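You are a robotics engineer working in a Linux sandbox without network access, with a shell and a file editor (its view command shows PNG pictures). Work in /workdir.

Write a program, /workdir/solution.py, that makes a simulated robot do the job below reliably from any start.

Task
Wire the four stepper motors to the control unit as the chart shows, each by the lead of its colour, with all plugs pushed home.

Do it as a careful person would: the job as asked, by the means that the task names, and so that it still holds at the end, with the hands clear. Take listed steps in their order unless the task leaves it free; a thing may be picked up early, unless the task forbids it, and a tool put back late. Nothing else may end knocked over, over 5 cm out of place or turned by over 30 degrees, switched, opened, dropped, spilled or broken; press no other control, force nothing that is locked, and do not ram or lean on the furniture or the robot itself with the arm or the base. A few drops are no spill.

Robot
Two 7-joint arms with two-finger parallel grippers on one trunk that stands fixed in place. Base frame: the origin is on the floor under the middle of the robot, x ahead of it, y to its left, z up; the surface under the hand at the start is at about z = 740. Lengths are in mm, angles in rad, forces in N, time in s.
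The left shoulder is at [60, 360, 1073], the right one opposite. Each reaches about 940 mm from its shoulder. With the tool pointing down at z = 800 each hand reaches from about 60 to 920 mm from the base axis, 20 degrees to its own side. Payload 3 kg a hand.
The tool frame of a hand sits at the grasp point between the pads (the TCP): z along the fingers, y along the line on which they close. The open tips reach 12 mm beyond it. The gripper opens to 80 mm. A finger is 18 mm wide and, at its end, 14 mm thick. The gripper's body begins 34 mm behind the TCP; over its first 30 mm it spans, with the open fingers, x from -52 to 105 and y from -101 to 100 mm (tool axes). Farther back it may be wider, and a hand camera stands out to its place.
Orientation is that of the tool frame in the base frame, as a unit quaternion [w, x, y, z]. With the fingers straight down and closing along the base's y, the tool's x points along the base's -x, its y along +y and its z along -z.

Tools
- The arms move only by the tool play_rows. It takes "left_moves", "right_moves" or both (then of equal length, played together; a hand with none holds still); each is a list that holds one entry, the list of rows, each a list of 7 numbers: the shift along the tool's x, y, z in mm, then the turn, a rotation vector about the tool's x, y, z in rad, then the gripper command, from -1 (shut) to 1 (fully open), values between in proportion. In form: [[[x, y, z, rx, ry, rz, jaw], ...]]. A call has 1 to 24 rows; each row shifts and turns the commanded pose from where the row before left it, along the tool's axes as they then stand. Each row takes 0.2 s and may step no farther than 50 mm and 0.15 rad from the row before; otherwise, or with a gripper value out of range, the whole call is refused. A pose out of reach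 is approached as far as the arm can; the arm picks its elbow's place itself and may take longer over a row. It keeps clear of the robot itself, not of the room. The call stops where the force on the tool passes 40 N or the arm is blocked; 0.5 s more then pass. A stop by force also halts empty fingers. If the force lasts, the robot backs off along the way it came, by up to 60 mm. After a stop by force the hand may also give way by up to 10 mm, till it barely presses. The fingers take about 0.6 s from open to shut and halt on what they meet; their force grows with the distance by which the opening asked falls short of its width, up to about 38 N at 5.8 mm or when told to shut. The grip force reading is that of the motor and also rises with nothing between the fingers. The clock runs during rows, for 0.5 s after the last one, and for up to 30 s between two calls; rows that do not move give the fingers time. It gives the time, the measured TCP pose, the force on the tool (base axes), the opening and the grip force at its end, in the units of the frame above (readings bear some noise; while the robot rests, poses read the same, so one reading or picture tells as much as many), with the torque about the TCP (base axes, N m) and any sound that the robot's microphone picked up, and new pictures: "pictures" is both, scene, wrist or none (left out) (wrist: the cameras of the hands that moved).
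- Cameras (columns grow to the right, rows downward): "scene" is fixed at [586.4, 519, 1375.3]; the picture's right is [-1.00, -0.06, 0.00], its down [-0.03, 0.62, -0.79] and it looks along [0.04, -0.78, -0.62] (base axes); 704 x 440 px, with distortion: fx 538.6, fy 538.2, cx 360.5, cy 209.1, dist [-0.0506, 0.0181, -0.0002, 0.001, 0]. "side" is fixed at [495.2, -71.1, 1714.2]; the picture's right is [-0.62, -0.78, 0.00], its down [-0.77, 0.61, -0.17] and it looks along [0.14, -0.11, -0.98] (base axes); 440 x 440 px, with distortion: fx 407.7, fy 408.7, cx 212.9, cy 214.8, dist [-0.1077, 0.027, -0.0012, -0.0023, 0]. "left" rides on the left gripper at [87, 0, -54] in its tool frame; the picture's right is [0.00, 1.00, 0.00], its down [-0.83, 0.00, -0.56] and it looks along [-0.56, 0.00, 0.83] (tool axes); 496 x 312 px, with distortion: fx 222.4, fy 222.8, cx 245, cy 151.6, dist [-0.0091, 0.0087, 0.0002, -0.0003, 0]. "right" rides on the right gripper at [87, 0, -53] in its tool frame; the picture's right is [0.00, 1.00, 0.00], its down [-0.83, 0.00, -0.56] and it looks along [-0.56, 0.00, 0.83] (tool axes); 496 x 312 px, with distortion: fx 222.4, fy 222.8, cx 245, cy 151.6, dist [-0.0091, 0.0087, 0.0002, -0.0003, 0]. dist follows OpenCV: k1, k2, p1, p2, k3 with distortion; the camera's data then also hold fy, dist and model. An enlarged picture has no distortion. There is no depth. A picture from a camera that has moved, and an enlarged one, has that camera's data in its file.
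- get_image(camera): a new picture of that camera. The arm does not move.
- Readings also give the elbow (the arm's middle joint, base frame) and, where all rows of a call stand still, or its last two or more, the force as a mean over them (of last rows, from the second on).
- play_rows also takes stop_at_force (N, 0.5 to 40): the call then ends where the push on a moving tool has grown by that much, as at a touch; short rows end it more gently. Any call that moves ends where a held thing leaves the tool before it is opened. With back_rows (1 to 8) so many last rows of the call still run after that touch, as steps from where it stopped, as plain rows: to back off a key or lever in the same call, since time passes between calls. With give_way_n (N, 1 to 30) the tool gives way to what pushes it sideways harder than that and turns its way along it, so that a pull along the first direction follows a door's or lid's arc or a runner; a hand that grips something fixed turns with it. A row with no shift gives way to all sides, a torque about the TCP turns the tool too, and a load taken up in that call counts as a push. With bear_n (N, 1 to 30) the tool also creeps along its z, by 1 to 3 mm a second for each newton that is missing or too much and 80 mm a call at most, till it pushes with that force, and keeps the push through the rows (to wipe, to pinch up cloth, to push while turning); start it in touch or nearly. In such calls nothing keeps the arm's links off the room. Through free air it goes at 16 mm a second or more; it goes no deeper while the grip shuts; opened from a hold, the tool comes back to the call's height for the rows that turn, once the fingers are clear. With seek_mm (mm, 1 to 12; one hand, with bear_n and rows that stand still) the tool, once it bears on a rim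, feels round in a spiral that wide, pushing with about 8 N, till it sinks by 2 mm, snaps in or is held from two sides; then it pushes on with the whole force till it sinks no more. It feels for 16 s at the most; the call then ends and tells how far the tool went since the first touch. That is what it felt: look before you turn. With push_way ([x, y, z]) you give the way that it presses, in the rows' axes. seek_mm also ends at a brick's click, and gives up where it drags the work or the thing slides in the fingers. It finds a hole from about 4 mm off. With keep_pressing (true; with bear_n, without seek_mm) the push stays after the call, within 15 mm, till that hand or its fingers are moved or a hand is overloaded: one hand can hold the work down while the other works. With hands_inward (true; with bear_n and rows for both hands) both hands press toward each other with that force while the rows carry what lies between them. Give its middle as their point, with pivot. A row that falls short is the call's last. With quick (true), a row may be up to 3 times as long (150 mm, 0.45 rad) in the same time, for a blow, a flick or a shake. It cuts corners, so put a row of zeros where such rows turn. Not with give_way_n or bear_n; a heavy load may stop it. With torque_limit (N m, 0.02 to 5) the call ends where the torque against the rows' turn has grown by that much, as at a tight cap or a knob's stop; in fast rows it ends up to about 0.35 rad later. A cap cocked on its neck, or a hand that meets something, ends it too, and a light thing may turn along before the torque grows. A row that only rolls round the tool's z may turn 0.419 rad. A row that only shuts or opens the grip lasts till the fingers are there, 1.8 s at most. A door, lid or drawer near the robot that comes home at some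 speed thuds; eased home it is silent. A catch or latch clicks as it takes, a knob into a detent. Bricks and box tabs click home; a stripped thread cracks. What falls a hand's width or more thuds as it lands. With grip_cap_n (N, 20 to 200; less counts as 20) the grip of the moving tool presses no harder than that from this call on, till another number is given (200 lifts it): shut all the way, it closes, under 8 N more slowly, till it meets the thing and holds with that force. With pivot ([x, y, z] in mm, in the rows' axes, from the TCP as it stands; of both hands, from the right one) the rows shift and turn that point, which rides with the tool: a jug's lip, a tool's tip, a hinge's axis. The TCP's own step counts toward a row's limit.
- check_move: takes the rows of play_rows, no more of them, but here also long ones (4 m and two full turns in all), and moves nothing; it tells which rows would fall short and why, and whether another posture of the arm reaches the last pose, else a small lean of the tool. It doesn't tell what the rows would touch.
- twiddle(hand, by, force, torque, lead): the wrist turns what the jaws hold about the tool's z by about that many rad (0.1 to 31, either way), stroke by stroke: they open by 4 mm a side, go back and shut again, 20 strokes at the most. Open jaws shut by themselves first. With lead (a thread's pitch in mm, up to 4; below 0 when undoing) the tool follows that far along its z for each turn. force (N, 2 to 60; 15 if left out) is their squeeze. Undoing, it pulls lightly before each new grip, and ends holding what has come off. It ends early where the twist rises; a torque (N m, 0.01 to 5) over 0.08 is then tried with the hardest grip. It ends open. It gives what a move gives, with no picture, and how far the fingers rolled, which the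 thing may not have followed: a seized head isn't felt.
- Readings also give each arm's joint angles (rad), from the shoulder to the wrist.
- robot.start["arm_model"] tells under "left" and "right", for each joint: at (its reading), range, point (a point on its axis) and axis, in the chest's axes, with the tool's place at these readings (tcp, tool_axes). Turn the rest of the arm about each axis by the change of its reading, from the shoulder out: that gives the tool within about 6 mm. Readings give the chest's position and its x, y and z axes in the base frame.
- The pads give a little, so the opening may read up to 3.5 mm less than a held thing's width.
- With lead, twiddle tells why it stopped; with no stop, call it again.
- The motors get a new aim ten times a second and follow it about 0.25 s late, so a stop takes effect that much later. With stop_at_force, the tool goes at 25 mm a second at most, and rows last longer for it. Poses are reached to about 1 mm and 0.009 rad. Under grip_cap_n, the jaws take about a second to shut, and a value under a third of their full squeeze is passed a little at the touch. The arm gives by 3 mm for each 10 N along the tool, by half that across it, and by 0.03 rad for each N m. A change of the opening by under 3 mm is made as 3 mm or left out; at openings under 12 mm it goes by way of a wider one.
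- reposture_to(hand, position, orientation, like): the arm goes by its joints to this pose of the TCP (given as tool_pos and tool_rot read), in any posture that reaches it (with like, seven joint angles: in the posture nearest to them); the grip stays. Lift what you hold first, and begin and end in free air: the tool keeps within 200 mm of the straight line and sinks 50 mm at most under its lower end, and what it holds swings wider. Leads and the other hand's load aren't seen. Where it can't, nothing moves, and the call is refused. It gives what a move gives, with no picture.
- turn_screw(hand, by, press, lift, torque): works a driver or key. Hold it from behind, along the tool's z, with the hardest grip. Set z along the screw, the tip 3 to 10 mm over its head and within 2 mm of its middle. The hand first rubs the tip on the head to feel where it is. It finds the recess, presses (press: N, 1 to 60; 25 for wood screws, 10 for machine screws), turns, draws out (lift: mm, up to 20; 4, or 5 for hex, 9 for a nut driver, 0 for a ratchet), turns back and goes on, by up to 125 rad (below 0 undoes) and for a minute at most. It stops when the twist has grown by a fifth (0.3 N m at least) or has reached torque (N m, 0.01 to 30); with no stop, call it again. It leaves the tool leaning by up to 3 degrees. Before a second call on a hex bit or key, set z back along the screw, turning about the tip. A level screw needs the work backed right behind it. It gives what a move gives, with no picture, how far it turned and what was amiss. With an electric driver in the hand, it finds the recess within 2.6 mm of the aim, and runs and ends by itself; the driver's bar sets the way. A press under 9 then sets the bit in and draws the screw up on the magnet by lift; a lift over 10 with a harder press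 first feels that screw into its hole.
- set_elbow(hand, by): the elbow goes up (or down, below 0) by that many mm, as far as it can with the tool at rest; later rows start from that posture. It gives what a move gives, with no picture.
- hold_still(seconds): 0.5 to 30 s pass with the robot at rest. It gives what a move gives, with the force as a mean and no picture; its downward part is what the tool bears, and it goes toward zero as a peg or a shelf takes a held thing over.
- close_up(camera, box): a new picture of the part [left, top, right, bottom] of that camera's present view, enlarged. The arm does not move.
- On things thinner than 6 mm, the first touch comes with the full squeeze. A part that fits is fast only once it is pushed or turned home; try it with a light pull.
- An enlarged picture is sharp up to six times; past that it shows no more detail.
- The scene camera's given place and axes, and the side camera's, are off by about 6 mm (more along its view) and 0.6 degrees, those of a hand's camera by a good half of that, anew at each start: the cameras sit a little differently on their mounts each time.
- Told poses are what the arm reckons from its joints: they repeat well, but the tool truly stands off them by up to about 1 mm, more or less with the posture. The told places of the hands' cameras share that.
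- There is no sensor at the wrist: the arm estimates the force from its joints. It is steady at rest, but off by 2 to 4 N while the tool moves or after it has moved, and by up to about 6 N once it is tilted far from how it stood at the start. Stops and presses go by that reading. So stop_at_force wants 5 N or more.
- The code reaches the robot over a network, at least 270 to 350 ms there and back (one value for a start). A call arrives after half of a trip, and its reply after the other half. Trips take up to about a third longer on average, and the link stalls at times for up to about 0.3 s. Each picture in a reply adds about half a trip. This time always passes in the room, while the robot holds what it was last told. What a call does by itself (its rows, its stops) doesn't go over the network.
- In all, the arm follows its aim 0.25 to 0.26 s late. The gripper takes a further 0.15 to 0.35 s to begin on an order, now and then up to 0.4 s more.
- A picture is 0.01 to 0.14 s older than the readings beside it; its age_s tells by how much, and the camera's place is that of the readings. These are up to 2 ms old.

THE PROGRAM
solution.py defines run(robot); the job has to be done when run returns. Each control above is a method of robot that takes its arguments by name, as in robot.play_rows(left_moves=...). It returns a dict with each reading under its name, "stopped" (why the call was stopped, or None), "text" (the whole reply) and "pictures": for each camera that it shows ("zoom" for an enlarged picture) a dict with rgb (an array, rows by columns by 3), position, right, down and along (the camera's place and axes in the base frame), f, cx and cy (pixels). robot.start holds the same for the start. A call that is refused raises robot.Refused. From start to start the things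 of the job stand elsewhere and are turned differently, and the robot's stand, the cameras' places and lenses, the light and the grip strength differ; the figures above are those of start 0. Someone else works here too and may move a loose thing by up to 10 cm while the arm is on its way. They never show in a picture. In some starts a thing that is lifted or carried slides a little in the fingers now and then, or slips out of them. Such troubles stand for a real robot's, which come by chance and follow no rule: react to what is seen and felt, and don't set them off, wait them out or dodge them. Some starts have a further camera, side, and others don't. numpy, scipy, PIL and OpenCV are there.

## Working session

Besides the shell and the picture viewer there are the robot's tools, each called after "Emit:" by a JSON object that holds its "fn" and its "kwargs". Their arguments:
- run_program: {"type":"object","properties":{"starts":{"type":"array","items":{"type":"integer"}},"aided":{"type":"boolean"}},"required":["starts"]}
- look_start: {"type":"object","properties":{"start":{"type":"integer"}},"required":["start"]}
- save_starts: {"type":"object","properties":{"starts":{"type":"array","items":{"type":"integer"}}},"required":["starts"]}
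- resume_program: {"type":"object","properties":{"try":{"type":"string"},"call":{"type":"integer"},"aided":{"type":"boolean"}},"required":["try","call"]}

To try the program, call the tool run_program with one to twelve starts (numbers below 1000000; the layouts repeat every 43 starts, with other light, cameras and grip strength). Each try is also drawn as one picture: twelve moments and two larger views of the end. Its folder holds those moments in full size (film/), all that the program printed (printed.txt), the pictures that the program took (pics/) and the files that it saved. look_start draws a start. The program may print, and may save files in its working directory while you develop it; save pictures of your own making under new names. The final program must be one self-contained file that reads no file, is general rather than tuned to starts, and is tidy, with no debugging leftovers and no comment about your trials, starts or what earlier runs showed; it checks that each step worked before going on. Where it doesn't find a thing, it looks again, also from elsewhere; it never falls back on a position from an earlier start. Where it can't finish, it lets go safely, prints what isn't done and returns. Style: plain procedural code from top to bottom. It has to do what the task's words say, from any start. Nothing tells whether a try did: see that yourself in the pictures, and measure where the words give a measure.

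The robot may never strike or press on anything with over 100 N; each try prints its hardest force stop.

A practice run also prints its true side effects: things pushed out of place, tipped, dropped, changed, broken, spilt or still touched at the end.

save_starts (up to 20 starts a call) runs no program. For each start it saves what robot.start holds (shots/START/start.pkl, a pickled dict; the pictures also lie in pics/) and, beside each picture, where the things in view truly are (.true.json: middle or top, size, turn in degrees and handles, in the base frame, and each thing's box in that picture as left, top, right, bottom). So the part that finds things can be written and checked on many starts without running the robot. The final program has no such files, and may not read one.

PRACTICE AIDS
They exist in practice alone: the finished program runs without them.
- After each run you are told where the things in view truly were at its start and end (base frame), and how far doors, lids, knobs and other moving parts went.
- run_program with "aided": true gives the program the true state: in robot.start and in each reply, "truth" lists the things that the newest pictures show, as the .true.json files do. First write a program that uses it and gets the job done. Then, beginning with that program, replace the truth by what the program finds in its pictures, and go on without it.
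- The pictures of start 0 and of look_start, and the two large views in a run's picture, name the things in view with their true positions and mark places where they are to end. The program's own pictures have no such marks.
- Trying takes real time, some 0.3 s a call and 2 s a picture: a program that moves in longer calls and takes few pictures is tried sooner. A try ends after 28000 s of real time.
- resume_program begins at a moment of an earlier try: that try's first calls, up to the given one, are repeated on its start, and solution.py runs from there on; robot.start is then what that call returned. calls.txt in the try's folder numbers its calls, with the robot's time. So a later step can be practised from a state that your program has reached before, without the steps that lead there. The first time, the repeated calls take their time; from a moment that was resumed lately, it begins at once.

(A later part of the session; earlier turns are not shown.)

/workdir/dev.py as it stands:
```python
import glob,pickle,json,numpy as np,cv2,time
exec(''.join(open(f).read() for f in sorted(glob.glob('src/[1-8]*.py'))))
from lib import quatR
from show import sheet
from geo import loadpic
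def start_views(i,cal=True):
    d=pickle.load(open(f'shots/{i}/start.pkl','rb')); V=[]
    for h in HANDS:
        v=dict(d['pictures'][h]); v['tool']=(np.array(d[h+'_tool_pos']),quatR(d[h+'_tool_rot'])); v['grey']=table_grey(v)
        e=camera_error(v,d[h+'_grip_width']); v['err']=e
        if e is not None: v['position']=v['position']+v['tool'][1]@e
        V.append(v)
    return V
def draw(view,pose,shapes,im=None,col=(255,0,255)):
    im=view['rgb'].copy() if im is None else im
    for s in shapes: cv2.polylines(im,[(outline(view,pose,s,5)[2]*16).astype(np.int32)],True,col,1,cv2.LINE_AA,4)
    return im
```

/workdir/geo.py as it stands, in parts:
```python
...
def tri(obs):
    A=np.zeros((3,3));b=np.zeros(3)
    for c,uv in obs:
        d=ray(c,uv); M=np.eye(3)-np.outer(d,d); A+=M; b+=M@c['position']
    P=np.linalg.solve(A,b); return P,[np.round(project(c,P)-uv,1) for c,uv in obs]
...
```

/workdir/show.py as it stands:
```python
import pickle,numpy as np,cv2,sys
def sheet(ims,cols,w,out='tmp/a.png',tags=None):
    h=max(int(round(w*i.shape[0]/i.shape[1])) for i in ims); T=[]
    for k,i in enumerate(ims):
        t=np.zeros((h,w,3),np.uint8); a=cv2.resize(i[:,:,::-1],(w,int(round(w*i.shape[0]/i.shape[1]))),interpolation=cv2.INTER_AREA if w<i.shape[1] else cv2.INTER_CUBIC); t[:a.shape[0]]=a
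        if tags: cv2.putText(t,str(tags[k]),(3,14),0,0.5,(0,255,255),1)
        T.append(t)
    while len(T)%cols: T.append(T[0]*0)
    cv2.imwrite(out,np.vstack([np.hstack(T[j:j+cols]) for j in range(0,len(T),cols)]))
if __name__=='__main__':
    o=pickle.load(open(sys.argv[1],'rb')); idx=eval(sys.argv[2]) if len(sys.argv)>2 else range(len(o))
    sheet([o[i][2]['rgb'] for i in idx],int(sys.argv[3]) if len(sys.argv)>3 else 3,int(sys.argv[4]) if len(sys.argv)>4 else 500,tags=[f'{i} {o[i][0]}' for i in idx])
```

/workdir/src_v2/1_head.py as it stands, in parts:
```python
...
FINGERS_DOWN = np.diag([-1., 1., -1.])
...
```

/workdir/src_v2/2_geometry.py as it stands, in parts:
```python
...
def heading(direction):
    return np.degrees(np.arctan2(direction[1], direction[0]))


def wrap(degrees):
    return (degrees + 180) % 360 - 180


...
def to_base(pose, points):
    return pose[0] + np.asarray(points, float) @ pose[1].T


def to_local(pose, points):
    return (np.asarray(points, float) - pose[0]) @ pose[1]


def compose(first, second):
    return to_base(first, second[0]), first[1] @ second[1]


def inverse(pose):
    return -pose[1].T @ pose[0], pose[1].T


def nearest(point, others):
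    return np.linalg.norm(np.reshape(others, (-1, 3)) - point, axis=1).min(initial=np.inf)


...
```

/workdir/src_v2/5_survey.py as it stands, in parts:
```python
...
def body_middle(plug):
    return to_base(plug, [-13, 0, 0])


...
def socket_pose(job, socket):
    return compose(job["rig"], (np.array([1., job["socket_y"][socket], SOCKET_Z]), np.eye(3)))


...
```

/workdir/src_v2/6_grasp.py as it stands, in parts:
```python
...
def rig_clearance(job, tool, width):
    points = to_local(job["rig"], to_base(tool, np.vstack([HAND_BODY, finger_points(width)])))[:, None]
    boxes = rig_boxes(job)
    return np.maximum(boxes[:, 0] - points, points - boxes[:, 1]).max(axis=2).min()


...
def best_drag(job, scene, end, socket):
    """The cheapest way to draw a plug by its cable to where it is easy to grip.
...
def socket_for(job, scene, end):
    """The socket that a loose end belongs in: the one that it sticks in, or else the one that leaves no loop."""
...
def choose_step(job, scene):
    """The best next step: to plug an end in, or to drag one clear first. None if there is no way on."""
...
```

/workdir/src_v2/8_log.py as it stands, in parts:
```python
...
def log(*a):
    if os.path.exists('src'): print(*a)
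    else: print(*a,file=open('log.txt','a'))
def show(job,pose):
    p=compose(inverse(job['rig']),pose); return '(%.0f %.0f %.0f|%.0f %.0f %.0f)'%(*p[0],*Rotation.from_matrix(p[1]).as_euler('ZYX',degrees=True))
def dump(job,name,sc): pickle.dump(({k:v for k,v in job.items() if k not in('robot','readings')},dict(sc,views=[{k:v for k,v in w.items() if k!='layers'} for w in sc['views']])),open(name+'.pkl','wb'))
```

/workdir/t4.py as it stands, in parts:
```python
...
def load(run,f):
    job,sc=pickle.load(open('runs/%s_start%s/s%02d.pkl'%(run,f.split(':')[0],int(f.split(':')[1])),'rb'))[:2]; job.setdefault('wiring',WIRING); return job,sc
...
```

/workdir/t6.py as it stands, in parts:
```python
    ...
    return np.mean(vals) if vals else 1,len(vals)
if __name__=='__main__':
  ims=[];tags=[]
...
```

View /workdir/tmp/a.png

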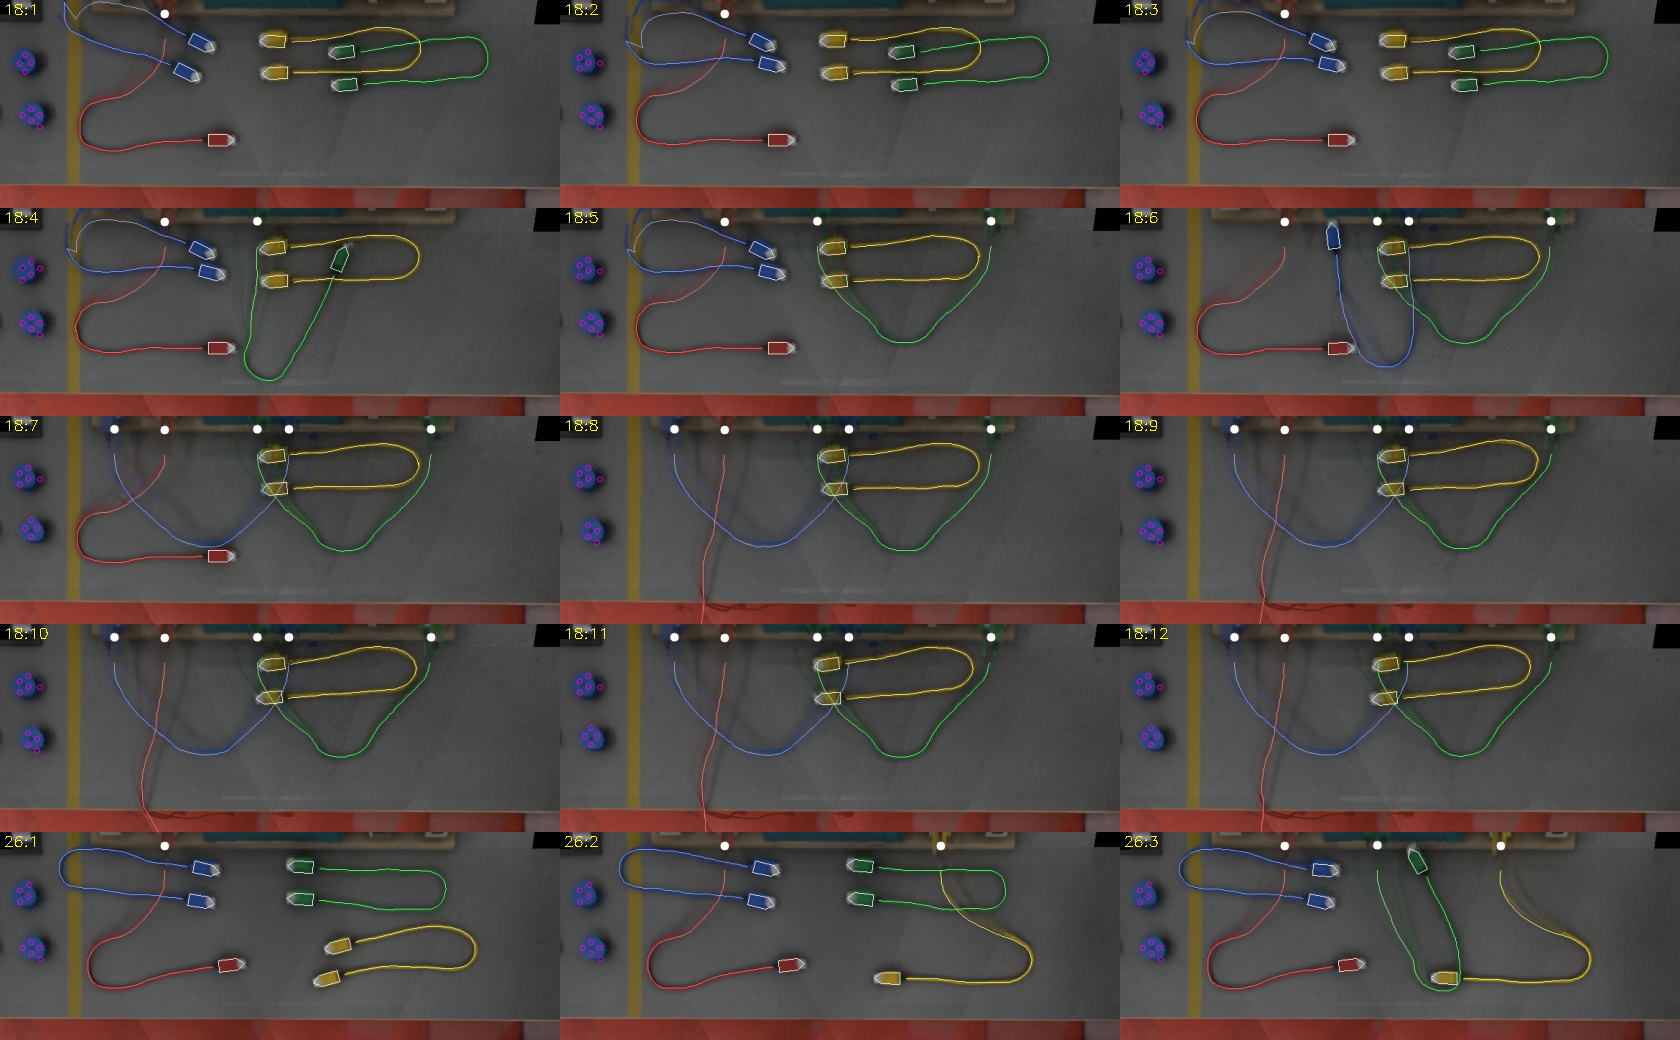

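```bash
cd /workdir && grep -E "^==|down|DO" runs/013_start18/log.txt | cut -c1-200 | sed -n 18,45p; grep -h "  down" runs/01[123]_start*/log.txt | awk '{print}' | python3 -c "
import sys,re,numpy as np
n=0;bad=[]
for l in sys.stdin:
    v=[float(x) for x in re.findall(r'-?\d+\.?\d*',l)[:6]]; n+=1
    if v[2]>2.2: bad.append(l.strip()[:120])
print(n,len(bad)); print('\n'.join(bad))"; python3 - <<'E'
from t4 import *
job,sc=load('013','18:8')
st=choose_step(job,sc)
t=st['path'][0]; print(show(job,(t[0],t[1]@FINGERS_DOWN)),st['index'],rig_clearance(job,t,16))
E
```

```text
== 6 t 337.2 X M2 Y M3
DO plug blue Z left 4.1
  down [ 0.1 -0.4  0.6] [ 0.   0.4 -1.1] 
== 7 t 387.7 X M2 Y M3 Z
DO drag red M1 right 58.4
  down [0.2 0.1 0.9] [0.2 0.6 0. ] 
== 8 t 427.6 X M2 Y M3 Z
DO drag yellow E right 60.8
  down [1.7 0.7 6. ] [ 0.9 -0.4  4.3] stopped in row 7 (right hand): the force on the tool changed
== 9 t 460.7 X M2 Y M3 Z
DO drag yellow E right 62.8
  down [ 2.6 -1.1  6.1] [1.8 1.1 2.1] stopped in row 7 (right hand): the force on the tool changed
== 10 t 493.9 X M2 Y M3 Z
DO drag yellow E right 62.4
  down [0.7 0.2 4.9] [ 2.  -0.2  1.7] stopped in row 5 (right hand): the force on the tool changed
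== 11 t 528.0 X M2 Y M3 Z
DO drag yellow E right 60.8
  down [0.1 0.4 4.7] [-1.3  1.4 -0.5] stopped in row 5 (right hand): the force on the tool changed
== 12 t 560.0 X M2 Y M3 Z
DO drag yellow E right 55.4
  down [ 0.4  0.1 11.7] [-0.3 -0.7 -0.2] stopped in row 4 (right hand): the force on the tool changed
== 13 t 595.9 X M2 Y M3 Z
DO drag yellow E right 54.7
  down [ 2.5 -1.3  5.9] [ 0.9 -0.7  2.2] stopped in row 7 (right hand): the force on the tool changed
== 14 t 630.9 X M2 Y M3 Z
DO drag yellow E right 63.3
  down [1.1 0.3 6.1] [-0.8 -0.3  3.2] stopped in row 5 (right hand): the force on the tool changed
== 15 t 666.1 X M2 Y M3 Z
335 38
down [0.3 0.  5. ] [0.  0.1 0.5] stopped in row 3 (right hand): the force on the tool changed
down [-25.7 118.2 105.7] [-0.1 -0.6 -0.6] stopped in row 3 (right hand): the arm was blocked; the comm
down [-19.8  79.7  84. ] [-1.1 -0.9 -1. ] stopped in row 21 (right hand): the arm was blocked (upper a
down [ 0.8  0.3 12.3] [ 1.2 -0.2  2.9] stopped in row 4 (right hand): the force on the tool changed
down [0.2 0.1 2.5] [-3.   0.1  4. ]
down [0.2 0.1 3.2] [ 0.  -1.4  1.7] stopped in row 5 (right hand): the force on the tool changed
down [ 0.9 -0.1  3.3] [ 0.3 -1.2  2.9] stopped in row 5 (left hand): the force on the tool changed
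down [0.3 0.2 2.4] [-1.  -1.5  2.7]
down [ 1.1 -0.3  8.1] [ 1.3 -1.5  4.4] stopped in row 5 (left hand): the force on the tool changed
down [ 0.8  0.4 10.5] [-0.3 -1.2  0. ] stopped in row 4 (right hand): the force on the tool changed
down [ 0.4 -0.   2.7] [ 0.7 -1.9  3.2]
down [1.5 0.1 4.6] [-1.4  0.9  0.4] stopped in row 5 (left hand): the force on the tool changed
down [-0.   1.3  2.7] [0.8 0.2 2.1]
down [ 0.3 -0.2  3.6] [ 1.1 -2.7  4.1]
down [-0.2  0.   3.2] [-0.6  0.6  2.7] stopped in row 5 (right hand): the force on the tool changed
down [0.7 0.  3.5] [-0.2  0.   1.2] stopped in row 5 (left hand): the force on the tool changed
down [1.7 0.7 6. ] [ 0.9 -0.4  4.3] stopped in row 7 (right hand): the force on the tool changed
down [ 2.6 -1.1  6.1] [1.8 1.1 2.1] stopped in row 7 (right hand): the force on the tool changed
down [0.7 0.2 4.9] [ 2.  -0.2  1.7] stopped in row 5 (right hand): the force on the tool changed
down [0.1 0.4 4.7] [-1.3  1.4 -0.5] stopped in row 5 (right hand): the force on the tool changed
down [ 0.4  0.1 11.7] [-0.3 -0.7 -0.2] stopped in row 4 (right hand): the force on the tool changed
down [ 2.5 -1.3  5.9] [ 0.9 -0.7  2.2] stopped in row 7 (right hand): the force on the tool changed
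down [1.1 0.3 6.1] [-0.8 -0.3  3.2] stopped in row 5 (right hand): the force on the tool changed
down [ 2.2  0.8 32.8] [-3.8 -1.5 10. ] stopped in row 4 (right hand): the force on the tool changed
down [-0.  -0.5 10.1] [-1.2  0.6  0.3] stopped in row 4 (right hand): the force on the tool changed
down [ 2.1 -0.2  5.5] [2.2 1.  2.4] stopped in row 6 (right hand): the force on the tool changed
down [ 0.4  0.7 12.1] [ 0.4 -0.9  0.8] stopped in row 4 (right hand): the force on the tool changed
down [1.4 0.1 3.3] [2.1 0.4 2.9] stopped in row 7 (right hand): the force on the tool changed
down [-0.4 -0.3  3.4] [ 0.7 -0.2  1.6] stopped in row 5 (left hand): the force on the tool changed
down [0.8 0.1 6.6] [-0.7  0.3  0.7] stopped in row 4 (left hand): the force on the tool passed i
down [-0.   0.2  3.6] [ 0.5 -0.5  0.5] stopped in row 5 (left hand): the force on the tool changed
down [ 1.   0.  12.4] [-0.4  0.9  3. ] stopped in row 4 (left hand): the force on the tool changed
down [ 0.4 -0.6  4.4] [ 0.5 -0.1  2.2] stopped in row 5 (right hand): the force on the tool changed
down [0.6 0.7 3. ] [-0.2  0.1  1. ] stopped in row 5 (right hand): the force on the tool changed
down [ 1.3  0.2 11.9] [2.5 2.7 2.3] stopped in row 4 (right hand): the force on the tool changed
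down [ 0.5 -0.1  3.6] [ 0.1  0.1 -0.6] stopped in row 5 (left hand): the force on the tool changed
down [ 0.5 -0.2  3. ] [0.1 0.2 1.3] stopped in row 5 (left hand): the force on the tool changed
down [0.4 0.1 3.1] [-0.6 -1.   2.3] stopped in row 6 (right hand): the force on the tool changed
   grip yellow E (-37 9 6|97 2 0) 10.0 inf
   grip yellow M4 (-83 6 5|93 -1 2) 50.0 25.4
   drag yellow E (-37 9 6|97 2 0) 24.0 36.8 34 ([-32, 120, 0], '(-82 -100 6|65 2 0)')
   drag red M1 (-444 204 6|138 -0 -0) 51.0 131.4 20 ([32, 120, 0], '(-329 177 6|170 -0 -0)')
(-58 -201 12|-22 0 0) 34 4.87860617064991
```

```bash
cd /workdir && python3 lg.py 012 14 | cut -c1-220; python3 t4.py 012 12:0 12:1 12:2 12:3 14:0 14:1 14:2 14:3 14:4 14:5 14:6 14:7; ls runs/012_start12 | head -30; cat runs/012_start12/printed.txt | tail -5
```

```text
#### 14
0 plug yellow E right 10.1 | grasp 0.4 (-138 -62 14|116 -11 -0) ELBOW 40 seated 1.2
1 plug red X left 18.2 ELBOW 33 | grasp 8.4 (-72 180 19|-81 -11 12) | down [0.3 0.2 2.4] | push 4.0 True False [-0.8 -0.8 -0.4] [-12.4 -0.9 2.3] | push 7.0 True True [ 1.4 -0.3 -0.3] [-18.9 1.4 4.1] seated 1.4
2 plug blue M3 left 18.1 | grasp 2.0 (-112 70 16|-94 -5 -0) | STOP 177.9 (left hand): the force on the tool passed its limit at 40 N (the readings are from after the stop); | push 4.0 False True [-1.3 -1.8 0.1] [-0.7 0.6
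3 plug green M2 right 26.0 | grasp 11.9 (-73 -108 18|61 -18 -8) seated 0.7
4 plug green Y right 3.1 | grasp 4.8 (-30 -74 15|6 -25 0) seated 1.1
5 plug blue Z left 17.3 ELBOW 43 | grasp 10.8 (-63 55 18|-117 2 12) | STOP 342.9 (left hand): the force on the tool passed its limit at 41 N (the readings are from after the stop); | push 4.0 False False [-5.6 -0.8 -1.4]
6 plug blue Z left 3.0 ELBOW -50 SIDE(-61 231 8|52 -0 85)
7 drag blue Z left 8.5 | down [ 1.1 -0.3 8.1] | pinch 2.7 | dragged 2.7 [ 5.5 -3.2 5.2] None
8 plug blue Z left 3.0 SIDE(-92 234 13|49 -9 103)
9 plug blue Z left 9.6 SIDE(-92 234 13|49 -9 103)
10 drag blue Z left 12.3 ELBOW 42 | pinch 2.5 | dragged 2.5 [ 2.6 -2.3 1.7] None
11 plug blue Z left 6.1 SIDE(-105 236 13|62 -11 90)
12 plug blue Z left 15.0 SIDE(-105 236 12|62 -11 90)
13 drag blue Z left 14.8 ELBOW 51 | cable not seen
14 drag blue Z left 14.9 ELBOW 46 | cable not seen
15 drag blue Z left 14.7 | cable not seen ELBOW -41
16 drag blue Z left 15.0 | cable not seen ELBOW -46
17 drag blue Z left 15.2 ELBOW 48 | cable not seen
18 drag blue Z left 15.9 | pinch 2.7 | dragged 2.7 [ 0.5 -2.5 0.8] None
19 plug blue Z left 9.3 ELBOW 51 | grasp 7.4 (-185 159 17|153 -30 -0) seated 1.5
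calls.txt
film
film.png
log.txt
pics
printed.txt
s00.pkl
s01.pkl
s02.pkl
s03.pkl
s04.pkl
s05.pkl
s06.pkl
s07.pkl
s08.pkl
s09.pkl
s10.pkl
s11.pkl
s12.pkl
s13.pkl
solution.py
13 X E M2 Y M3 Z M1 M4
```

View /workdir/tmp/a.png

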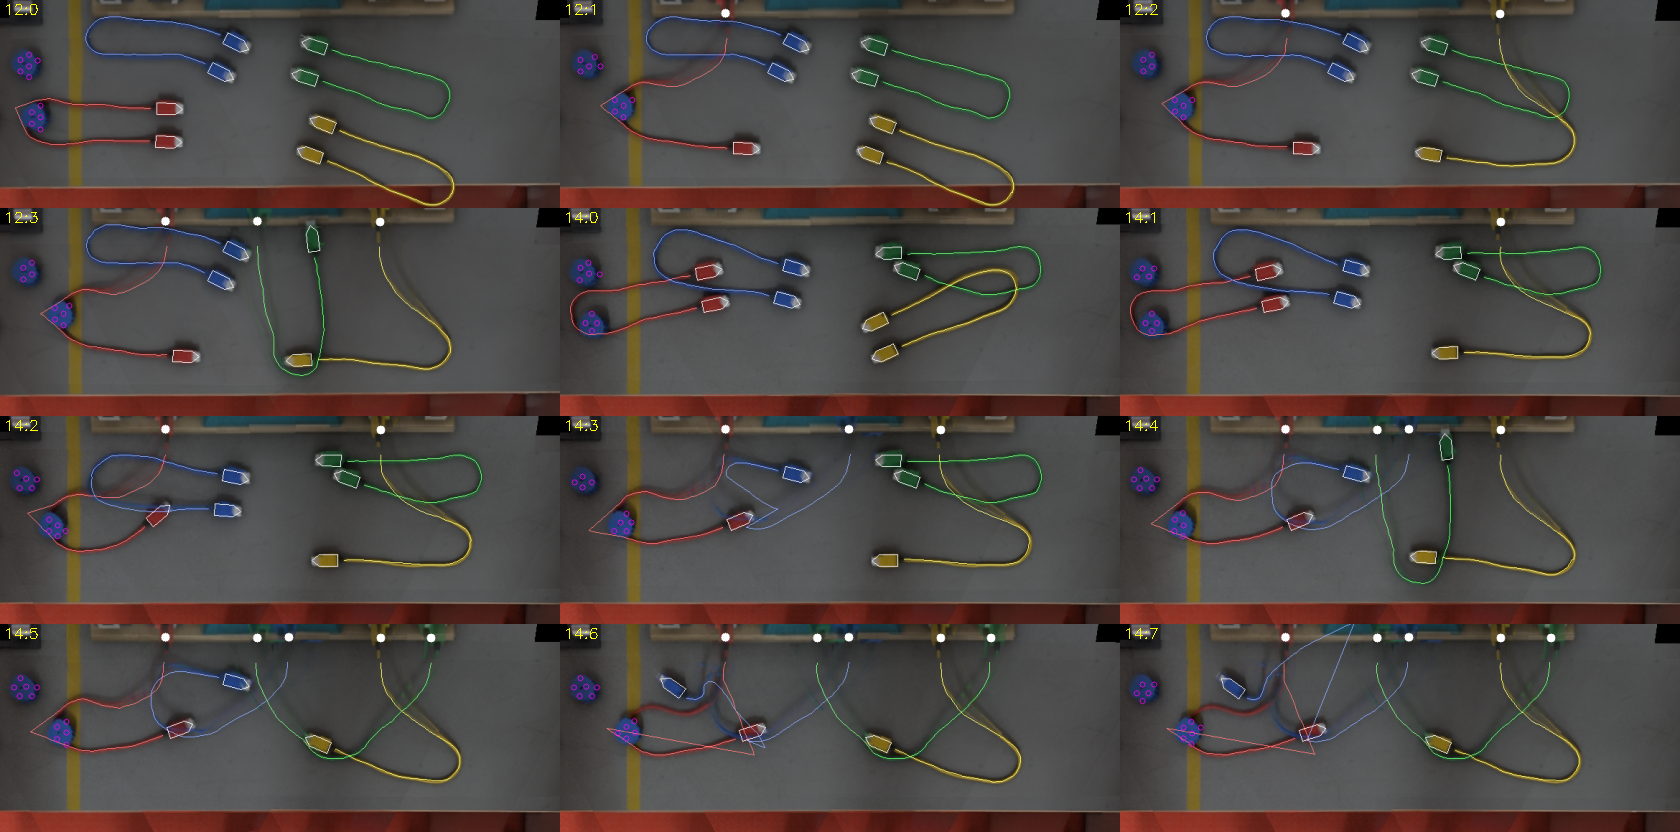

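```bash
cd /workdir && python3 lg.py 013 18:7-7 26:3-6 -v | cut -c1-200; python3 - <<'E'
import re,glob
# predicted vs real plug pose after drags
for f in sorted(glob.glob('runs/01[23]_start*/log.txt')):
    L=open(f).read().split('== ')[1:]
    for a,b in zip(L,L[1:]):
        m=re.search(r'DO drag (\w+) (\w+)',a)
        if not m or 'dragged' not in a: continue
        p=re.search(r'   drag %s %s (\(.*?\)) \S+ (\S+) (\d+) \((\[.*?\]), \'(.*?)\''%m.groups(),a)
        q=re.search(r'   (?:grip|drag) %s %s (\(.*?\))'%m.groups(),b)
        print(f[5:17],m.group(2),p.group(1),'i',p.group(3),p.group(4),'pred',p.group(5),'got',q and q.group(1))
E
```

```text
#### 18
7 
     grip yellow E (-37 9 6|96 3 1) 10.0 inf
     grip red M1 (-176 64 9|-90 -2 -2) 45.0 18.7
     grip yellow M4 (-83 6 6|95 -5 2) 50.0 inf
     drag yellow E (-37 9 6|96 3 1) 24.0 35.6 34 ([-32, 120, 0], '(-83 -100 6|64 3 1)')
     drag red M1 (-176 64 9|-90 -2 -2) 51.0 7.4 12 ([40, 60, 40], '(-176 139 9|-50 -2 -2)')
   drag red M1 right 58.4 ELBOW -49 | pinch 2.4 | dragged 2.4 [ 1.7 0.9 -0.6] None
#### 26
3 
     grip green Y (-12 -29 6|29 2 3) 0.0 5.6
   plug green Y right 5.6 | grasp 6.1 (-28 -35 14|6 -25 0) seated 0.0
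4 
     grip blue Z (-34 85 8|-102 -8 0) 12.0 inf
     grip blue M3 (-79 92 8|-102 -7 1) 16.0 inf
     grip red M1 (-164 49 6|-84 0 -2) 45.0 0.9
     grip yellow M4 (-147 -59 5|68 2 -2) 45.0 13.7
     drag blue Z (-34 85 8|-102 -8 0) 26.0 27.0 30 ([32, 120, 0], '(-67 198 8|-70 -8 0)')
     drag blue M3 (-79 92 8|-102 -7 1) 30.0 21.9 22 ([0, 20, 0], '(-75 111 8|-102 -7 1)')
   plug red M1 left 45.9 | grasp 1.2 (-164 65 13|-84 -12 -0) | enter [-13.2 0.3 -0.5] False -9.4 [-0.2 0.3 1.5] seek seated -0.4
5 
     grip blue Z (-33 84 5|-98 2 -0) 12.0 inf
     grip blue M3 (-79 91 7|-97 2 0) 16.0 11.8
     drag blue Z (-33 84 5|-98 2 -0) 26.0 21.0 30 ([32, 120, 0], '(-75 195 5|-66 2 -0)')
   plug blue M3 left 27.8 ELBOW -41 ELBOW -42
6 
     grip blue Z (-34 84 8|-103 -9 1) 12.0 inf
     grip blue M3 (-79 91 7|-98 1 -0) 16.0 20.1
     drag blue Z (-34 84 8|-103 -9 1) 26.0 25.3 30 ([32, 120, 0], '(-67 198 8|-71 -9 1)')
     drag blue M3 (-79 91 7|-98 1 -0) 30.0 14.5 32 ([32, 100, 0], '(-113 183 7|-66 1 -0)')
   plug blue M3 left 36.1 ELBOW -42
012_start0/l Z (-32 46 6|-97 0 0) i 34 [32, 60, 0] pred (-50 102 6|-65 0 0) got (-34 120 6|-62 -1 3)
012_start0/l Z (-18 125 7|13 1 1) i 12 [0, 60, 0] pred (-77 112 7|13 1 1) got (-84 127 7|28 6 -2)
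012_start0/l M1 (-138 51 7|-69 1 -1) i 12 [0, 20, 40] pred (-108 84 7|-69 1 -1) got (-123 79 7|-76 2 1)
012_start11/ Y (-9 -12 5|17 -5 -4) i 4 [0, 80, -40] pred (-74 -74 5|17 -5 -4) got (-73 -111 6|-25 2 2)
012_start11/ Z (-41 37 6|-98 -1 3) i 30 [32, 60, 0] pred (-59 93 6|-66 -1 3) got (-47 101 7|-57 2 2)
012_start11/ M1 (-141 51 6|-70 2 1) i 10 [0, 20, 40] pred (-110 83 6|-70 2 1) got (-123 79 8|-74 4 3)
012_start11/ M4 (-150 -29 7|75 1 8) i 12 [0, 0, 40] pred (-189 -19 7|75 1 8) got (-162 -29 6|72 -2 9)
012_start12/ Z (-35 20 7|-4 1 -4) i 12 [0, 40, 60] pred (-71 83 7|-4 1 -4) got (-72 117 6|43 -1 -0)
012_start12/ M4 (-147 -60 7|67 2 1) i 10 [0, 0, -40] pred (-110 -75 7|67 2 1) got (-136 -68 7|83 -1 4)
012_start12/ M4 (-123 -57 7|74 2 0) i 2 [-20, 0, -20] pred (-102 -71 7|54 2 0) got (-100 -69 6|53 1 3)
012_start13/ M2 (-60 -20 9|89 -2 -12) i 26 [-32, 80, 0] pred (-97 -89 9|57 -2 -12) got (-55 -143 5|53 3 3)
012_start13/ Y (-37 -175 4|17 -3 -1) i 8 [-20, 20, -60] pred (-61 -238 4|-3 -3 -1) got (-36 -205 7|0 -1 -2)
012_start13/ Y (-36 -205 7|0 -1 -2) i 12 [0, 20, -40] pred (-56 -245 7|0 -1 -2) got (-45 -220 8|11 -6 -2)
012_start13/ M2 (-41 -151 5|48 7 3) i 4 [0, 20, 80] pred (-114 -112 5|48 7 3) got (-112 -40 6|80 1 -2)
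012_start14/ Z (-63 231 8|54 -4 -3) i 4 [-20, 20, 20] pred (-87 233 8|34 -4 -3) got (-93 233 13|49 -10 1)
012_start14/ Z (-93 233 13|50 -11 2) i 8 [-40, 0, 0] pred (-89 225 13|10 -11 2) got (-107 236 13|63 -18 -0)
012_start14/ Z (-106 235 13|63 -15 3) i 10 [-40, 60, -40] pred (-140 169 13|23 -15 3) got (-197 170 18|130 -21 7)
012_start15/ M3 (-78 10 5|-95 1 -1) i 32 [32, 80, 0] pred (-107 83 5|-63 1 -1) got (-103 95 6|-55 2 -0)
012_start15/ Z (-27 120 5|12 -1 -2) i 4 [0, 60, 0] pred (-86 107 5|12 -1 -2) got (-85 109 5|11 1 -0)
012_start15/ M4 (-140 -54 5|67 0 1) i 10 [0, 20, -40] pred (-111 -88 5|67 0 1) got (-128 -81 5|76 1 -0)
012_start3/l Y (-10 -52 6|9 -2 -1) i 6 [0, 60, -20] pred (-66 -80 6|9 -2 -1) got (-56 -96 5|-8 -1 5)
012_start3/l Z (-11 116 5|-31 6 1) i 20 [32, 60, 0] pred (-70 122 5|1 6 1) got (-109 188 5|55 6 1)
012_start4/l Z (-17 46 8|-16 -1 3) i 6 [0, 60, 20] pred (-68 82 8|-16 -1 3) got (-58 105 7|8 0 4)
012_start4/l M1 (-163 44 7|-77 1 -2) i 12 [0, 20, 60] pred (-109 77 7|-77 1 -2) got (-122 73 7|-77 0 -1)
012_start5/l M4 (-167 -44 7|78 1 5) i 10 [-20, 0, 20] pred (-180 -35 7|58 1 5) got (-194 -28 7|84 -1 2)
012_start6/l Z (-11 -1 7|-7 -0 1) i 10 [0, 60, 40] pred (-66 46 7|-7 -0 1) got (-56 65 5|22 0 -1)
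012_start6/l E (-161 -76 5|134 0 -3) i 12 [20, 20, 100] pred (-190 -178 5|154 0 -3) got (-120 -113 5|93 2 -0)
012_start6/l Y (-8 18 6|72 4 -5) i 18 [-32, 80, 0] pred (-63 -37 6|40 4 -5) got None
012_start6/l Y (-98 -167 4|70 3 3) i 4 [60, 20, 20] pred (-113 -198 4|130 3 3) got (-107 -215 11|135 23 5)
012_start6/l Y (-110 -184 8|53 1 5) i 2 [-20, 0, -20] pred (-96 -204 8|33 1 5) got (-95 -206 7|34 2 -11)
012_start6/l Y (-95 -206 7|36 -0 -13) i 2 [0, 0, 0] pred (-95 -206 7|36 -0 -13) got (-95 -206 7|35 2 -11)
012_start7/l M3 (-72 -4 6|-88 -1 -1) i 32 [32, 60, 0] pred (-99 48 6|-56 -1 -1) got (-101 60 6|-47 1 -3)
012_start7/l M4 (-159 34 6|82 7 -7) i 2 [0, 60, 20] pred (-187 -23 6|82 7 -7) got (-195 -19 6|94 0 2)
012_start9/l M3 (-59 106 6|-89 -1 0) i 22 [32, 100, 0] pred (-106 192 6|-57 -1 0) got (-101 196 5|-55 -0 6)
012_start9/l M3 (-66 143 5|-31 -1 -0) i 6 [0, 80, 0] pred (-134 184 5|-31 -1 -0) got (-153 146 6|-68 -2 1)
013_start16/ Y (-10 -37 4|27 -4 2) i 10 [0, 80, 0] pred (-81 -73 4|27 -4 2) got (-87 -133 7|-35 6 3)
013_start16/ X (-176 137 9|-62 -4 -0) i 8 [0, 40, 20] pred (-178 182 9|-62 -4 -0) got (-183 177 9|-66 -4 1)
013_start17/ M1 (-170 62 6|-81 -0 -6) i 10 [20, 0, -20] pred (-183 53 6|-61 -0 -6) got (-195 39 6|-90 -0 -4)
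013_start17/ M4 (-129 -19 6|73 1 -4) i 32 [32, 60, 0] pred (-121 -77 6|105 1 -4) got (-139 -100 6|91 -1 -1)
013_start18/ M1 (-176 64 9|-90 -2 -2) i 12 [40, 60, 40] pred (-176 139 9|-50 -2 -2) got (-444 204 6|138 -0 -0)
013_start19/ M4 (-149 -59 6|73 5 -2) i 10 [0, 0, -40] pred (-111 -71 6|73 5 -2) got (-134 -67 6|83 0 -1)
013_start19/ M1 (-150 30 6|-73 0 1) i 12 [0, 0, -40] pred (-188 18 6|-73 0 1) got (-157 26 6|-69 -1 0)
013_start21/ Z (-13 6 6|-30 -0 3) i 8 [0, 100, 40] pred (-80 90 6|-30 -0 3) got (-73 148 7|33 2 -0)
013_start21/ M4 (-143 -57 6|67 -0 1) i 10 [0, 0, -40] pred (-107 -72 6|67 -0 1) got (-128 -65 6|80 -1 -1)
013_start22/ M3 (-129 27 6|-90 1 -1) i 2 [0, 0, -20] pred (-149 27 6|-90 1 -1) got (-153 27 8|-97 -6 -7)
013_start22/ E (-142 -39 6|98 0 -7) i 6 [-20, 120, 20] pred (-183 -152 6|78 0 -7) got (-56 -82 7|46 0 1)
013_start23/ M1 (-160 53 8|-74 2 1) i 10 [20, 0, -40] pred (-189 31 8|-54 2 1) got (-216 20 6|-88 -0 0)
013_start24/ E (-148 -93 7|89 -4 -1) i 10 [0, 60, 40] pred (-189 -153 7|89 -4 -1) got (-178 -152 9|84 -8 5)
013_start24/ E (-178 -152 9|84 -8 5) i 6 [20, 20, 0] pred (-177 -171 9|104 -8 5) got (-171 -163 9|96 -8 2)
013_start24/ M1 (-170 50 7|-83 -4 -9) i 12 [20, 0, 60] pred (-112 78 7|-63 -4 -9) got (-134 70 7|-78 -1 -6)
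013_start25/ Y (-12 -10 5|34 -6 2) i 8 [0, 100, -20] pred (-83 -84 5|34 -6 2) got (-75 -136 6|-15 2 5)
013_start25/ M4 (-175 -50 8|93 -3 3) i 12 [-20, 0, 20] pred (-190 -45 8|73 -3 3) got (-189 -42 7|82 -2 2)
013_start25/ M1 (-164 53 6|-77 -0 2) i 10 [20, 0, 60] pred (-110 87 6|-57 -0 2) got (-128 75 8|-67 1 -1)
013_start26/ M3 (-79 91 7|-99 -1 0) i 32 [32, 100, 0] pred (-111 184 7|-67 -1 0) got None
013_start26/ M4 (-147 -59 5|68 2 -2) i 10 [0, 0, -40] pred (-110 -74 5|68 2 -2) got (-133 -68 6|81 1 -1)
013_start27/ Y (-11 -51 8|2 -2 1) i 6 [0, 60, -20] pred (-70 -73 8|2 -2 1) got (-63 -89 6|-12 -1 1)
013_start27/ Z (-8 52 5|-67 1 -0) i 26 [32, 40, 0] pred (-35 79 5|-35 1 -0) got (-56 208 4|41 13 2)
013_start27/ M1 (-144 58 5|-66 -2 -2) i 10 [0, 0, 40] pred (-107 74 5|-66 -2 -2) got (-127 69 6|-78 1 2)
013_start28/ Z (-13 41 7|-5 -1 -0) i 6 [0, 60, 20] pred (-71 66 7|-5 -1 -0) got (-68 80 6|10 1 -2)
013_start28/ Y (-39 -16 6|92 -3 -0) i 32 [-32, 20, 0] pred (-42 -35 6|60 -3 -0) got (-14 -142 6|26 25 0)
013_start28/ Y (-14 -142 6|26 25 0) i 12 [0, 40, 60] pred (-76 -106 6|26 25 0) got (-95 -196 8|-59 4 -2)
013_start28/ M1 (-166 37 6|-80 -2 -8) i 12 [20, 0, -20] pred (-179 28 6|-60 -2 -8) got (-185 24 6|-79 -1 -10)
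```

```bash
cd /workdir && cat > mk.py <<'E'
from t4 import *
import re,os
log=lambda *a:None
import dev; dev.log=log
D=[]
for f in sorted(glob.glob('runs/01[123]_start*/log.txt')):
    run,st=re.search(r'(\d+)_start(\d+)',f).groups()
    L=open(f).read().split('== ')[1:]
    for n,a in enumerate(L[:-1]):
        m=re.search(r'DO (drag|plug) (\w+) (\w+)',a)
        if not m: continue
        kind,col,sock=m.groups()
        if kind=='drag' and 'dragged' not in a: continue
        try: job,sc=load(run,'%s:%d'%(st,n)); job2,sc2=load(run,'%s:%d'%(st,n+1))
        except Exception as e: continue
        if 'ends' not in sc: continue
        ends=[e for e in sc['ends'] if e['colour']==col]
        end=[e for e in ends if socket_for(job,sc,e)==sock]
        if not end: continue
        end=end[0]
        if kind=='plug' and (sock not in job2['plugged'] or len(ends)<2): continue
        rig=job['rig']; loc=lambda p:compose(inverse(rig),p)
        other=[e['plug'] for e in ends if e is not end] or [socket_pose(job,s) for s in job['wiring'][col] if s in job['plugged']]
        if not other: continue
        cab=sc['cables'][col]
        if nearest(cab[0],[end['plug'][0]])>nearest(cab[-1],[end['plug'][0]]): cab=cab[::-1]
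        d=dict(tag='%s/%s:%d'%(run,st,n),kind=kind,col=col,sock=sock,plug=loc(end['plug']),other=loc(other[0]),anch=len(ends)<2,cable=to_local(rig,cab),
               after=[loc(e['plug']) for e in sc2['ends'] if e['colour']==col and e['seen']],cable2=to_local(rig,sc2['cables'][col]),seat=loc(socket_pose(job,sock)),
               others={c:to_local(rig,v) for c,v in sc['cables'].items() if c!=col and len(v)})
        if kind=='drag':
            s=best_drag(job,sc,end,sock)
            if 'path' not in s: continue
            d.update(path=[loc(p) for p in s['path']],index=s['index'],pred=s['log'][1])
        D.append(d)
pickle.dump(D,open('tmp/trans.pkl','wb')); print(len(D),sum(d['kind']=='drag' for d in D))
E
time python3 mk.py
```

```text
193 75
real	0m23.750s
user	0m23.003s
sys	0m0.651s
```

```bash
cd /workdir && cat > rod.py <<'E'
from dev import *
import sys
N=25
def rod(plug,cable,other):
    line=np.vstack([to_base(plug,[-26,0,0]),cable,to_base(other,[-26,0,0])])
    along=np.r_[0,np.cumsum(np.linalg.norm(np.diff(line,axis=0),axis=1))]
    pts=np.column_stack([np.interp(np.linspace(0,along[-1],N+1),along,line[:,k]) for k in range(3)])
    return np.vstack([plug[0],pts,other[0]])
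def sim(nodes,grip,tracks,anch,P):
    """tracks (T,B,2) complex positions of nodes grip, grip+1"""
    wp,wc,eps,rel,it,lift,U=P
    z=nodes[:,0]+1j*nodes[:,1]; d=np.diff(z); L=abs(d); M=len(L); B=tracks.shape[1]
    th=np.unwrap(np.angle(d))
    k=np.exp(-((np.arange(M-1)-(M-2)/2)/2.2)**4); k*=U*np.pi/k.sum()*np.sign(th[M//2+3]-th[M//2-3])
    D=np.zeros((M-1,M+2)); D[:,2:]=np.diff(np.eye(M),axis=0)
    fr=np.full(M+1,wc)*(nodes[:,2]<12); fr[[0,1,-2,-1]]=wp/2
    if anch: fr[-2:]=1
    q=np.tile(np.r_[z[0].real,z[0].imag,th],(B,1)); now=np.tile(z,(B,1)); tri=np.tri(M+1,M,-1)
    moved=np.full(now.shape,.3)
    for t in range(len(tracks)+int(rel)):
        before=now
        for _ in range(int(it)):
            held=t<len(tracks)
            f=fr*(abs(np.arange(M+1)-grip-.5)>lift) if held else fr
            w=(f+1e-7)/(moved+eps); goal=before.copy()
            wall=(now.real>-2)&(abs(now.imag)<250)&(nodes[:,2]<20)
            if held: w[:,grip:grip+2]=.05; goal[:,grip:grip+2]=tracks[t]
            J=np.concatenate([np.broadcast_to([1,1j],(B,M+1,2)),tri*(1j*L*np.exp(1j*q[:,2:]))[:,None]],axis=2)
            J=np.concatenate([J.real,J.imag],axis=1); r=goal-now
            W=np.concatenate([w+.01*wall,w],axis=1); g=np.concatenate([w*r.real+.01*wall*(-2-now.real),w*r.imag],axis=1)
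            Jt=J.transpose(0,2,1)
            dq=np.linalg.solve(Jt@(J*W[...,None])+D.T@D+np.diag([0,0]+[.05]*M),Jt@g[...,None]-((q@D.T-k)@D)[...,None])[...,0]
            q=q+dq
            now=(q[:,0]+1j*q[:,1])[:,None]+(L*np.exp(1j*q[:,2:]))@tri.T
            moved=abs(now-before)
    return now
cz=lambda p:p[...,0]+1j*p[...,1]
def track(d,nodes,T=12):
    s=np.linspace(0,1,T+1)[1:]
    if d['kind']=='drag':
        path=d['path']; z=cz(nodes); p0=cz(path[0][0]); mid=(z[1:]+z[:-1])/2
        g=int(np.argmin(abs(mid-p0)+1e3*(abs(np.arange(len(mid))-1-(6*d['index']+9)/16)>2.5)))
        yaw=np.unwrap([np.radians(heading(p[1][:,1])-90) for p in path]); pos=cz(np.array([p[0] for p in path]))
        u=np.linspace(0,1,len(path)); yaw=np.interp(s,u,yaw); pos=np.interp(s,u,pos)+mid[g]-p0
        seg=z[g+1]-z[g]; y0=np.radians(heading(path[0][1][:,1])-90)
        if (seg*np.exp(-1j*y0)).real<0: yaw=yaw+np.pi
        return g,(pos[:,None]+np.array([-.5,.5])*abs(seg)*np.exp(1j*yaw)[:,None])[:,None]
    y0=np.radians(heading(d['plug'][1][:,0])); p0=cz(d['plug'][0]); p1=cz(d['seat'][0])
    pos=np.r_[p0+(p1-24-p0)*s,p1-12,p1]; yaw=np.r_[y0*(1-s),0,0]
    return 0,(pos[:,None]+np.array([0,-26])*np.exp(1j*yaw)[:,None])[:,None]
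def predict(d,P):
    nodes=rod(d['plug'],d['cable'],d['other']); g,tr=track(d,nodes)
    if d['kind']=='plug': P=list(P); P[3]=0; P[5]=P[7] if len(P)>7 else 9; tr=np.concatenate([tr,tr[-1:].repeat(4,0)])
    return sim(nodes,g,tr,d['anch'],P[:7])[0]
def err(d,z):
    a,b=(z[0],z[1]) if d['kind']=='drag' else (z[-1],z[-2])
    e=[(abs(cz(body_middle(p))-(a+b)/2),abs(wrap(heading(p[1][:,0])-np.degrees(np.angle(a-b))))) for p in d['after']]
    return min(e) if e else (np.nan,np.nan)
D=pickle.load(open('tmp/trans.pkl','rb'))
if __name__=='__main__':
    import re
    dr=[d for d in D if d['kind']=='drag']; pl=[d for d in D if d['kind']=='plug']
    old=[]
    for d in dr:
        x,y,_,a=map(float,re.findall(r'-?\d+',d['pred'])[:4]); old.append(err(d,np.array([x+1j*y,x+1j*y-26*np.exp(1j*np.radians(a))])))
    st=lambda e:np.nanpercentile(e,(50,80),axis=0).round().T.ravel()
    print('old',st(old))
    for wp in (1e-4,2e-4,4e-4,8e-4,16e-4):
        for wc in (.03,.1,.3):
            P=(wp,wp*wc,.05,4,4,2,1)
            print(wp,wc,st([err(d,predict(d,P)) for d in dr]),st([err(d,predict(d,P)) for d in pl]))
E
time OMP_NUM_THREADS=1 python3 rod.py
```

```text
old [17. 37. 12. 33.]
0.0001 0.03 [ 84. 114.  25.  39.] [125. 156.  50.  65.]
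0.0001 0.1 [ 77. 104.  23.  36.] [116. 147.  44.  59.]
0.0001 0.3 [59. 83. 21. 31.] [ 87. 117.  30.  44.]
0.0002 0.03 [72. 89. 21. 33.] [ 88. 132.  34.  51.]
0.0002 0.1 [60. 77. 16. 30.] [ 72. 113.  25.  41.]
0.0002 0.3 [32. 52. 12. 26.] [46. 67. 12. 19.]
0.0004 0.03 [44. 66. 15. 27.] [42. 96. 18. 31.]
0.0004 0.1 [33. 53. 12. 22.] [34. 64. 11. 21.]
0.0004 0.3 [21. 37. 10. 19.] [36. 65. 12. 34.]
0.0008 0.03 [28. 42. 11. 22.] [20. 48. 10. 20.]
0.0008 0.1 [18. 33.  7. 20.] [25. 39.  7. 14.]
0.0008 0.3 [18. 29.  7. 16.] [31. 55. 12. 52.]
0.0016 0.03 [15. 32.  6. 20.] [10. 23. 10. 19.]
0.0016 0.1 [14. 28.  7. 17.] [21. 33. 10. 30.]
0.0016 0.3 [13. 27.  9. 20.] [21. 35. 12. 68.]
real	0m13.992s
user	0m13.936s
sys	0m0.048s
```

```bash
cd /workdir && cat > rod2.py <<'E'
from rod import *
dr=[d for d in D if d['kind']=='drag']; pl=[d for d in D if d['kind']=='plug'][::2]
def score(P):
    a=np.array([err(d,predict(d,P)) for d in dr]); b=np.array([err(d,predict(d,P)) for d in pl])
    f=lambda e:np.nanmean(np.minimum(e[:,0],50)+.7*np.minimum(e[:,1],50))
    return f(a)+.5*f(b),np.nanpercentile(a,(50,80),axis=0).round().T.ravel(),np.nanpercentile(b,(50,80),axis=0).round().T.ravel()
P=[16e-4,.8e-4,.05,4,4,2,1,9]; best=score(P); print(best)
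opts=[(0,lambda v:[v*1.4,v/1.4]),(1,lambda v:[v*1.6,v/1.6]),(2,lambda v:[v*3,v/3]),(3,lambda v:[v+2,max(v-2,0)]),(4,lambda v:[v+2,max(v-1,1)]),(5,lambda v:[v+1,max(v-1,0)]),(6,lambda v:[v+.15,v-.15]),(7,lambda v:[v+3,v-3])]
for r in range(4):
    for i,f in opts:
        for v in f(P[i]):
            Q=list(P); Q[i]=v; s=score(Q)
            if s[0]<best[0]-.05: best,P=s,Q; break
    print(P,best)
E
time OMP_NUM_THREADS=1 python3 rod2.py
```

```text
(np.float64(38.654892329988186), array([14., 32.,  5., 19.]), array([15., 24.,  8., 14.]))
[0.00224, 8e-05, 0.05, 4, 6, 3, 1, 9] (np.float64(35.37548603899697), array([14., 32.,  6., 17.]), array([ 8., 15.,  8., 14.]))
[0.00224, 8e-05, 0.016666666666666666, 4, 6, 3, 1, 9] (np.float64(35.294200317846595), array([14., 32.,  6., 18.]), array([ 8., 14.,  7., 15.]))
[0.00224, 8e-05, 0.016666666666666666, 4, 6, 3, 1, 9] (np.float64(35.294200317846595), array([14., 32.,  6., 18.]), array([ 8., 14.,  7., 15.]))
[0.00224, 8e-05, 0.016666666666666666, 4, 6, 3, 1, 9] (np.float64(35.294200317846595), array([14., 32.,  6., 18.]), array([ 8., 14.,  7., 15.]))
real	0m54.875s
user	0m54.843s
sys	0m0.024s
```

```bash
cd /workdir && cat > rod3.py <<'E'
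from rod import *
P=[0.00224, 8e-05, 0.03, 4, 6, 3, 1, 9]
dr=[d for d in D if d['kind']=='drag']
R=sorted([(np.nan_to_num(err(d,predict(d,P))[0],nan=999),i) for i,d in enumerate(dr)],reverse=True)
ims=[];tags=[]
for e,i in R[:28]:
    d=dr[i]; im=np.zeros((280,400,3),np.uint8); yc=d['plug'][0][1]
    px=lambda z:np.int32(np.stack([200+yc-z.imag,10-z.real],-1))
    for c in d['others'].values(): cv2.polylines(im,[px(cz(c))],False,(70,70,70),1)
    cv2.polylines(im,[px(cz(rod(d['plug'],d['cable'],d['other'])))],False,(120,120,255),1)
    if len(d['cable2']): cv2.polylines(im,[px(cz(d['cable2']))],False,(0,255,0),1)
    for p in d['after']: cv2.polylines(im,[px(cz(to_base(p,[[0,0,0],[-26,0,0]])))],False,(0,255,0),4)
    z=predict(d,P); cv2.polylines(im,[px(z)],False,(255,80,80),1); cv2.polylines(im,[px(z[:2])],False,(255,80,80),4)
    cv2.polylines(im,[px(cz(np.array([p[0] for p in d['path']])))],False,(255,255,0),1)
    im[248]=90; ims.append(im); tags.append('%s i%d e%.0f'%(d['tag'],d['index'],e))
sheet(ims,5,320,tags=tags)
E
OMP_NUM_THREADS=1 python3 rod3.py
```

```text
(no output)
```

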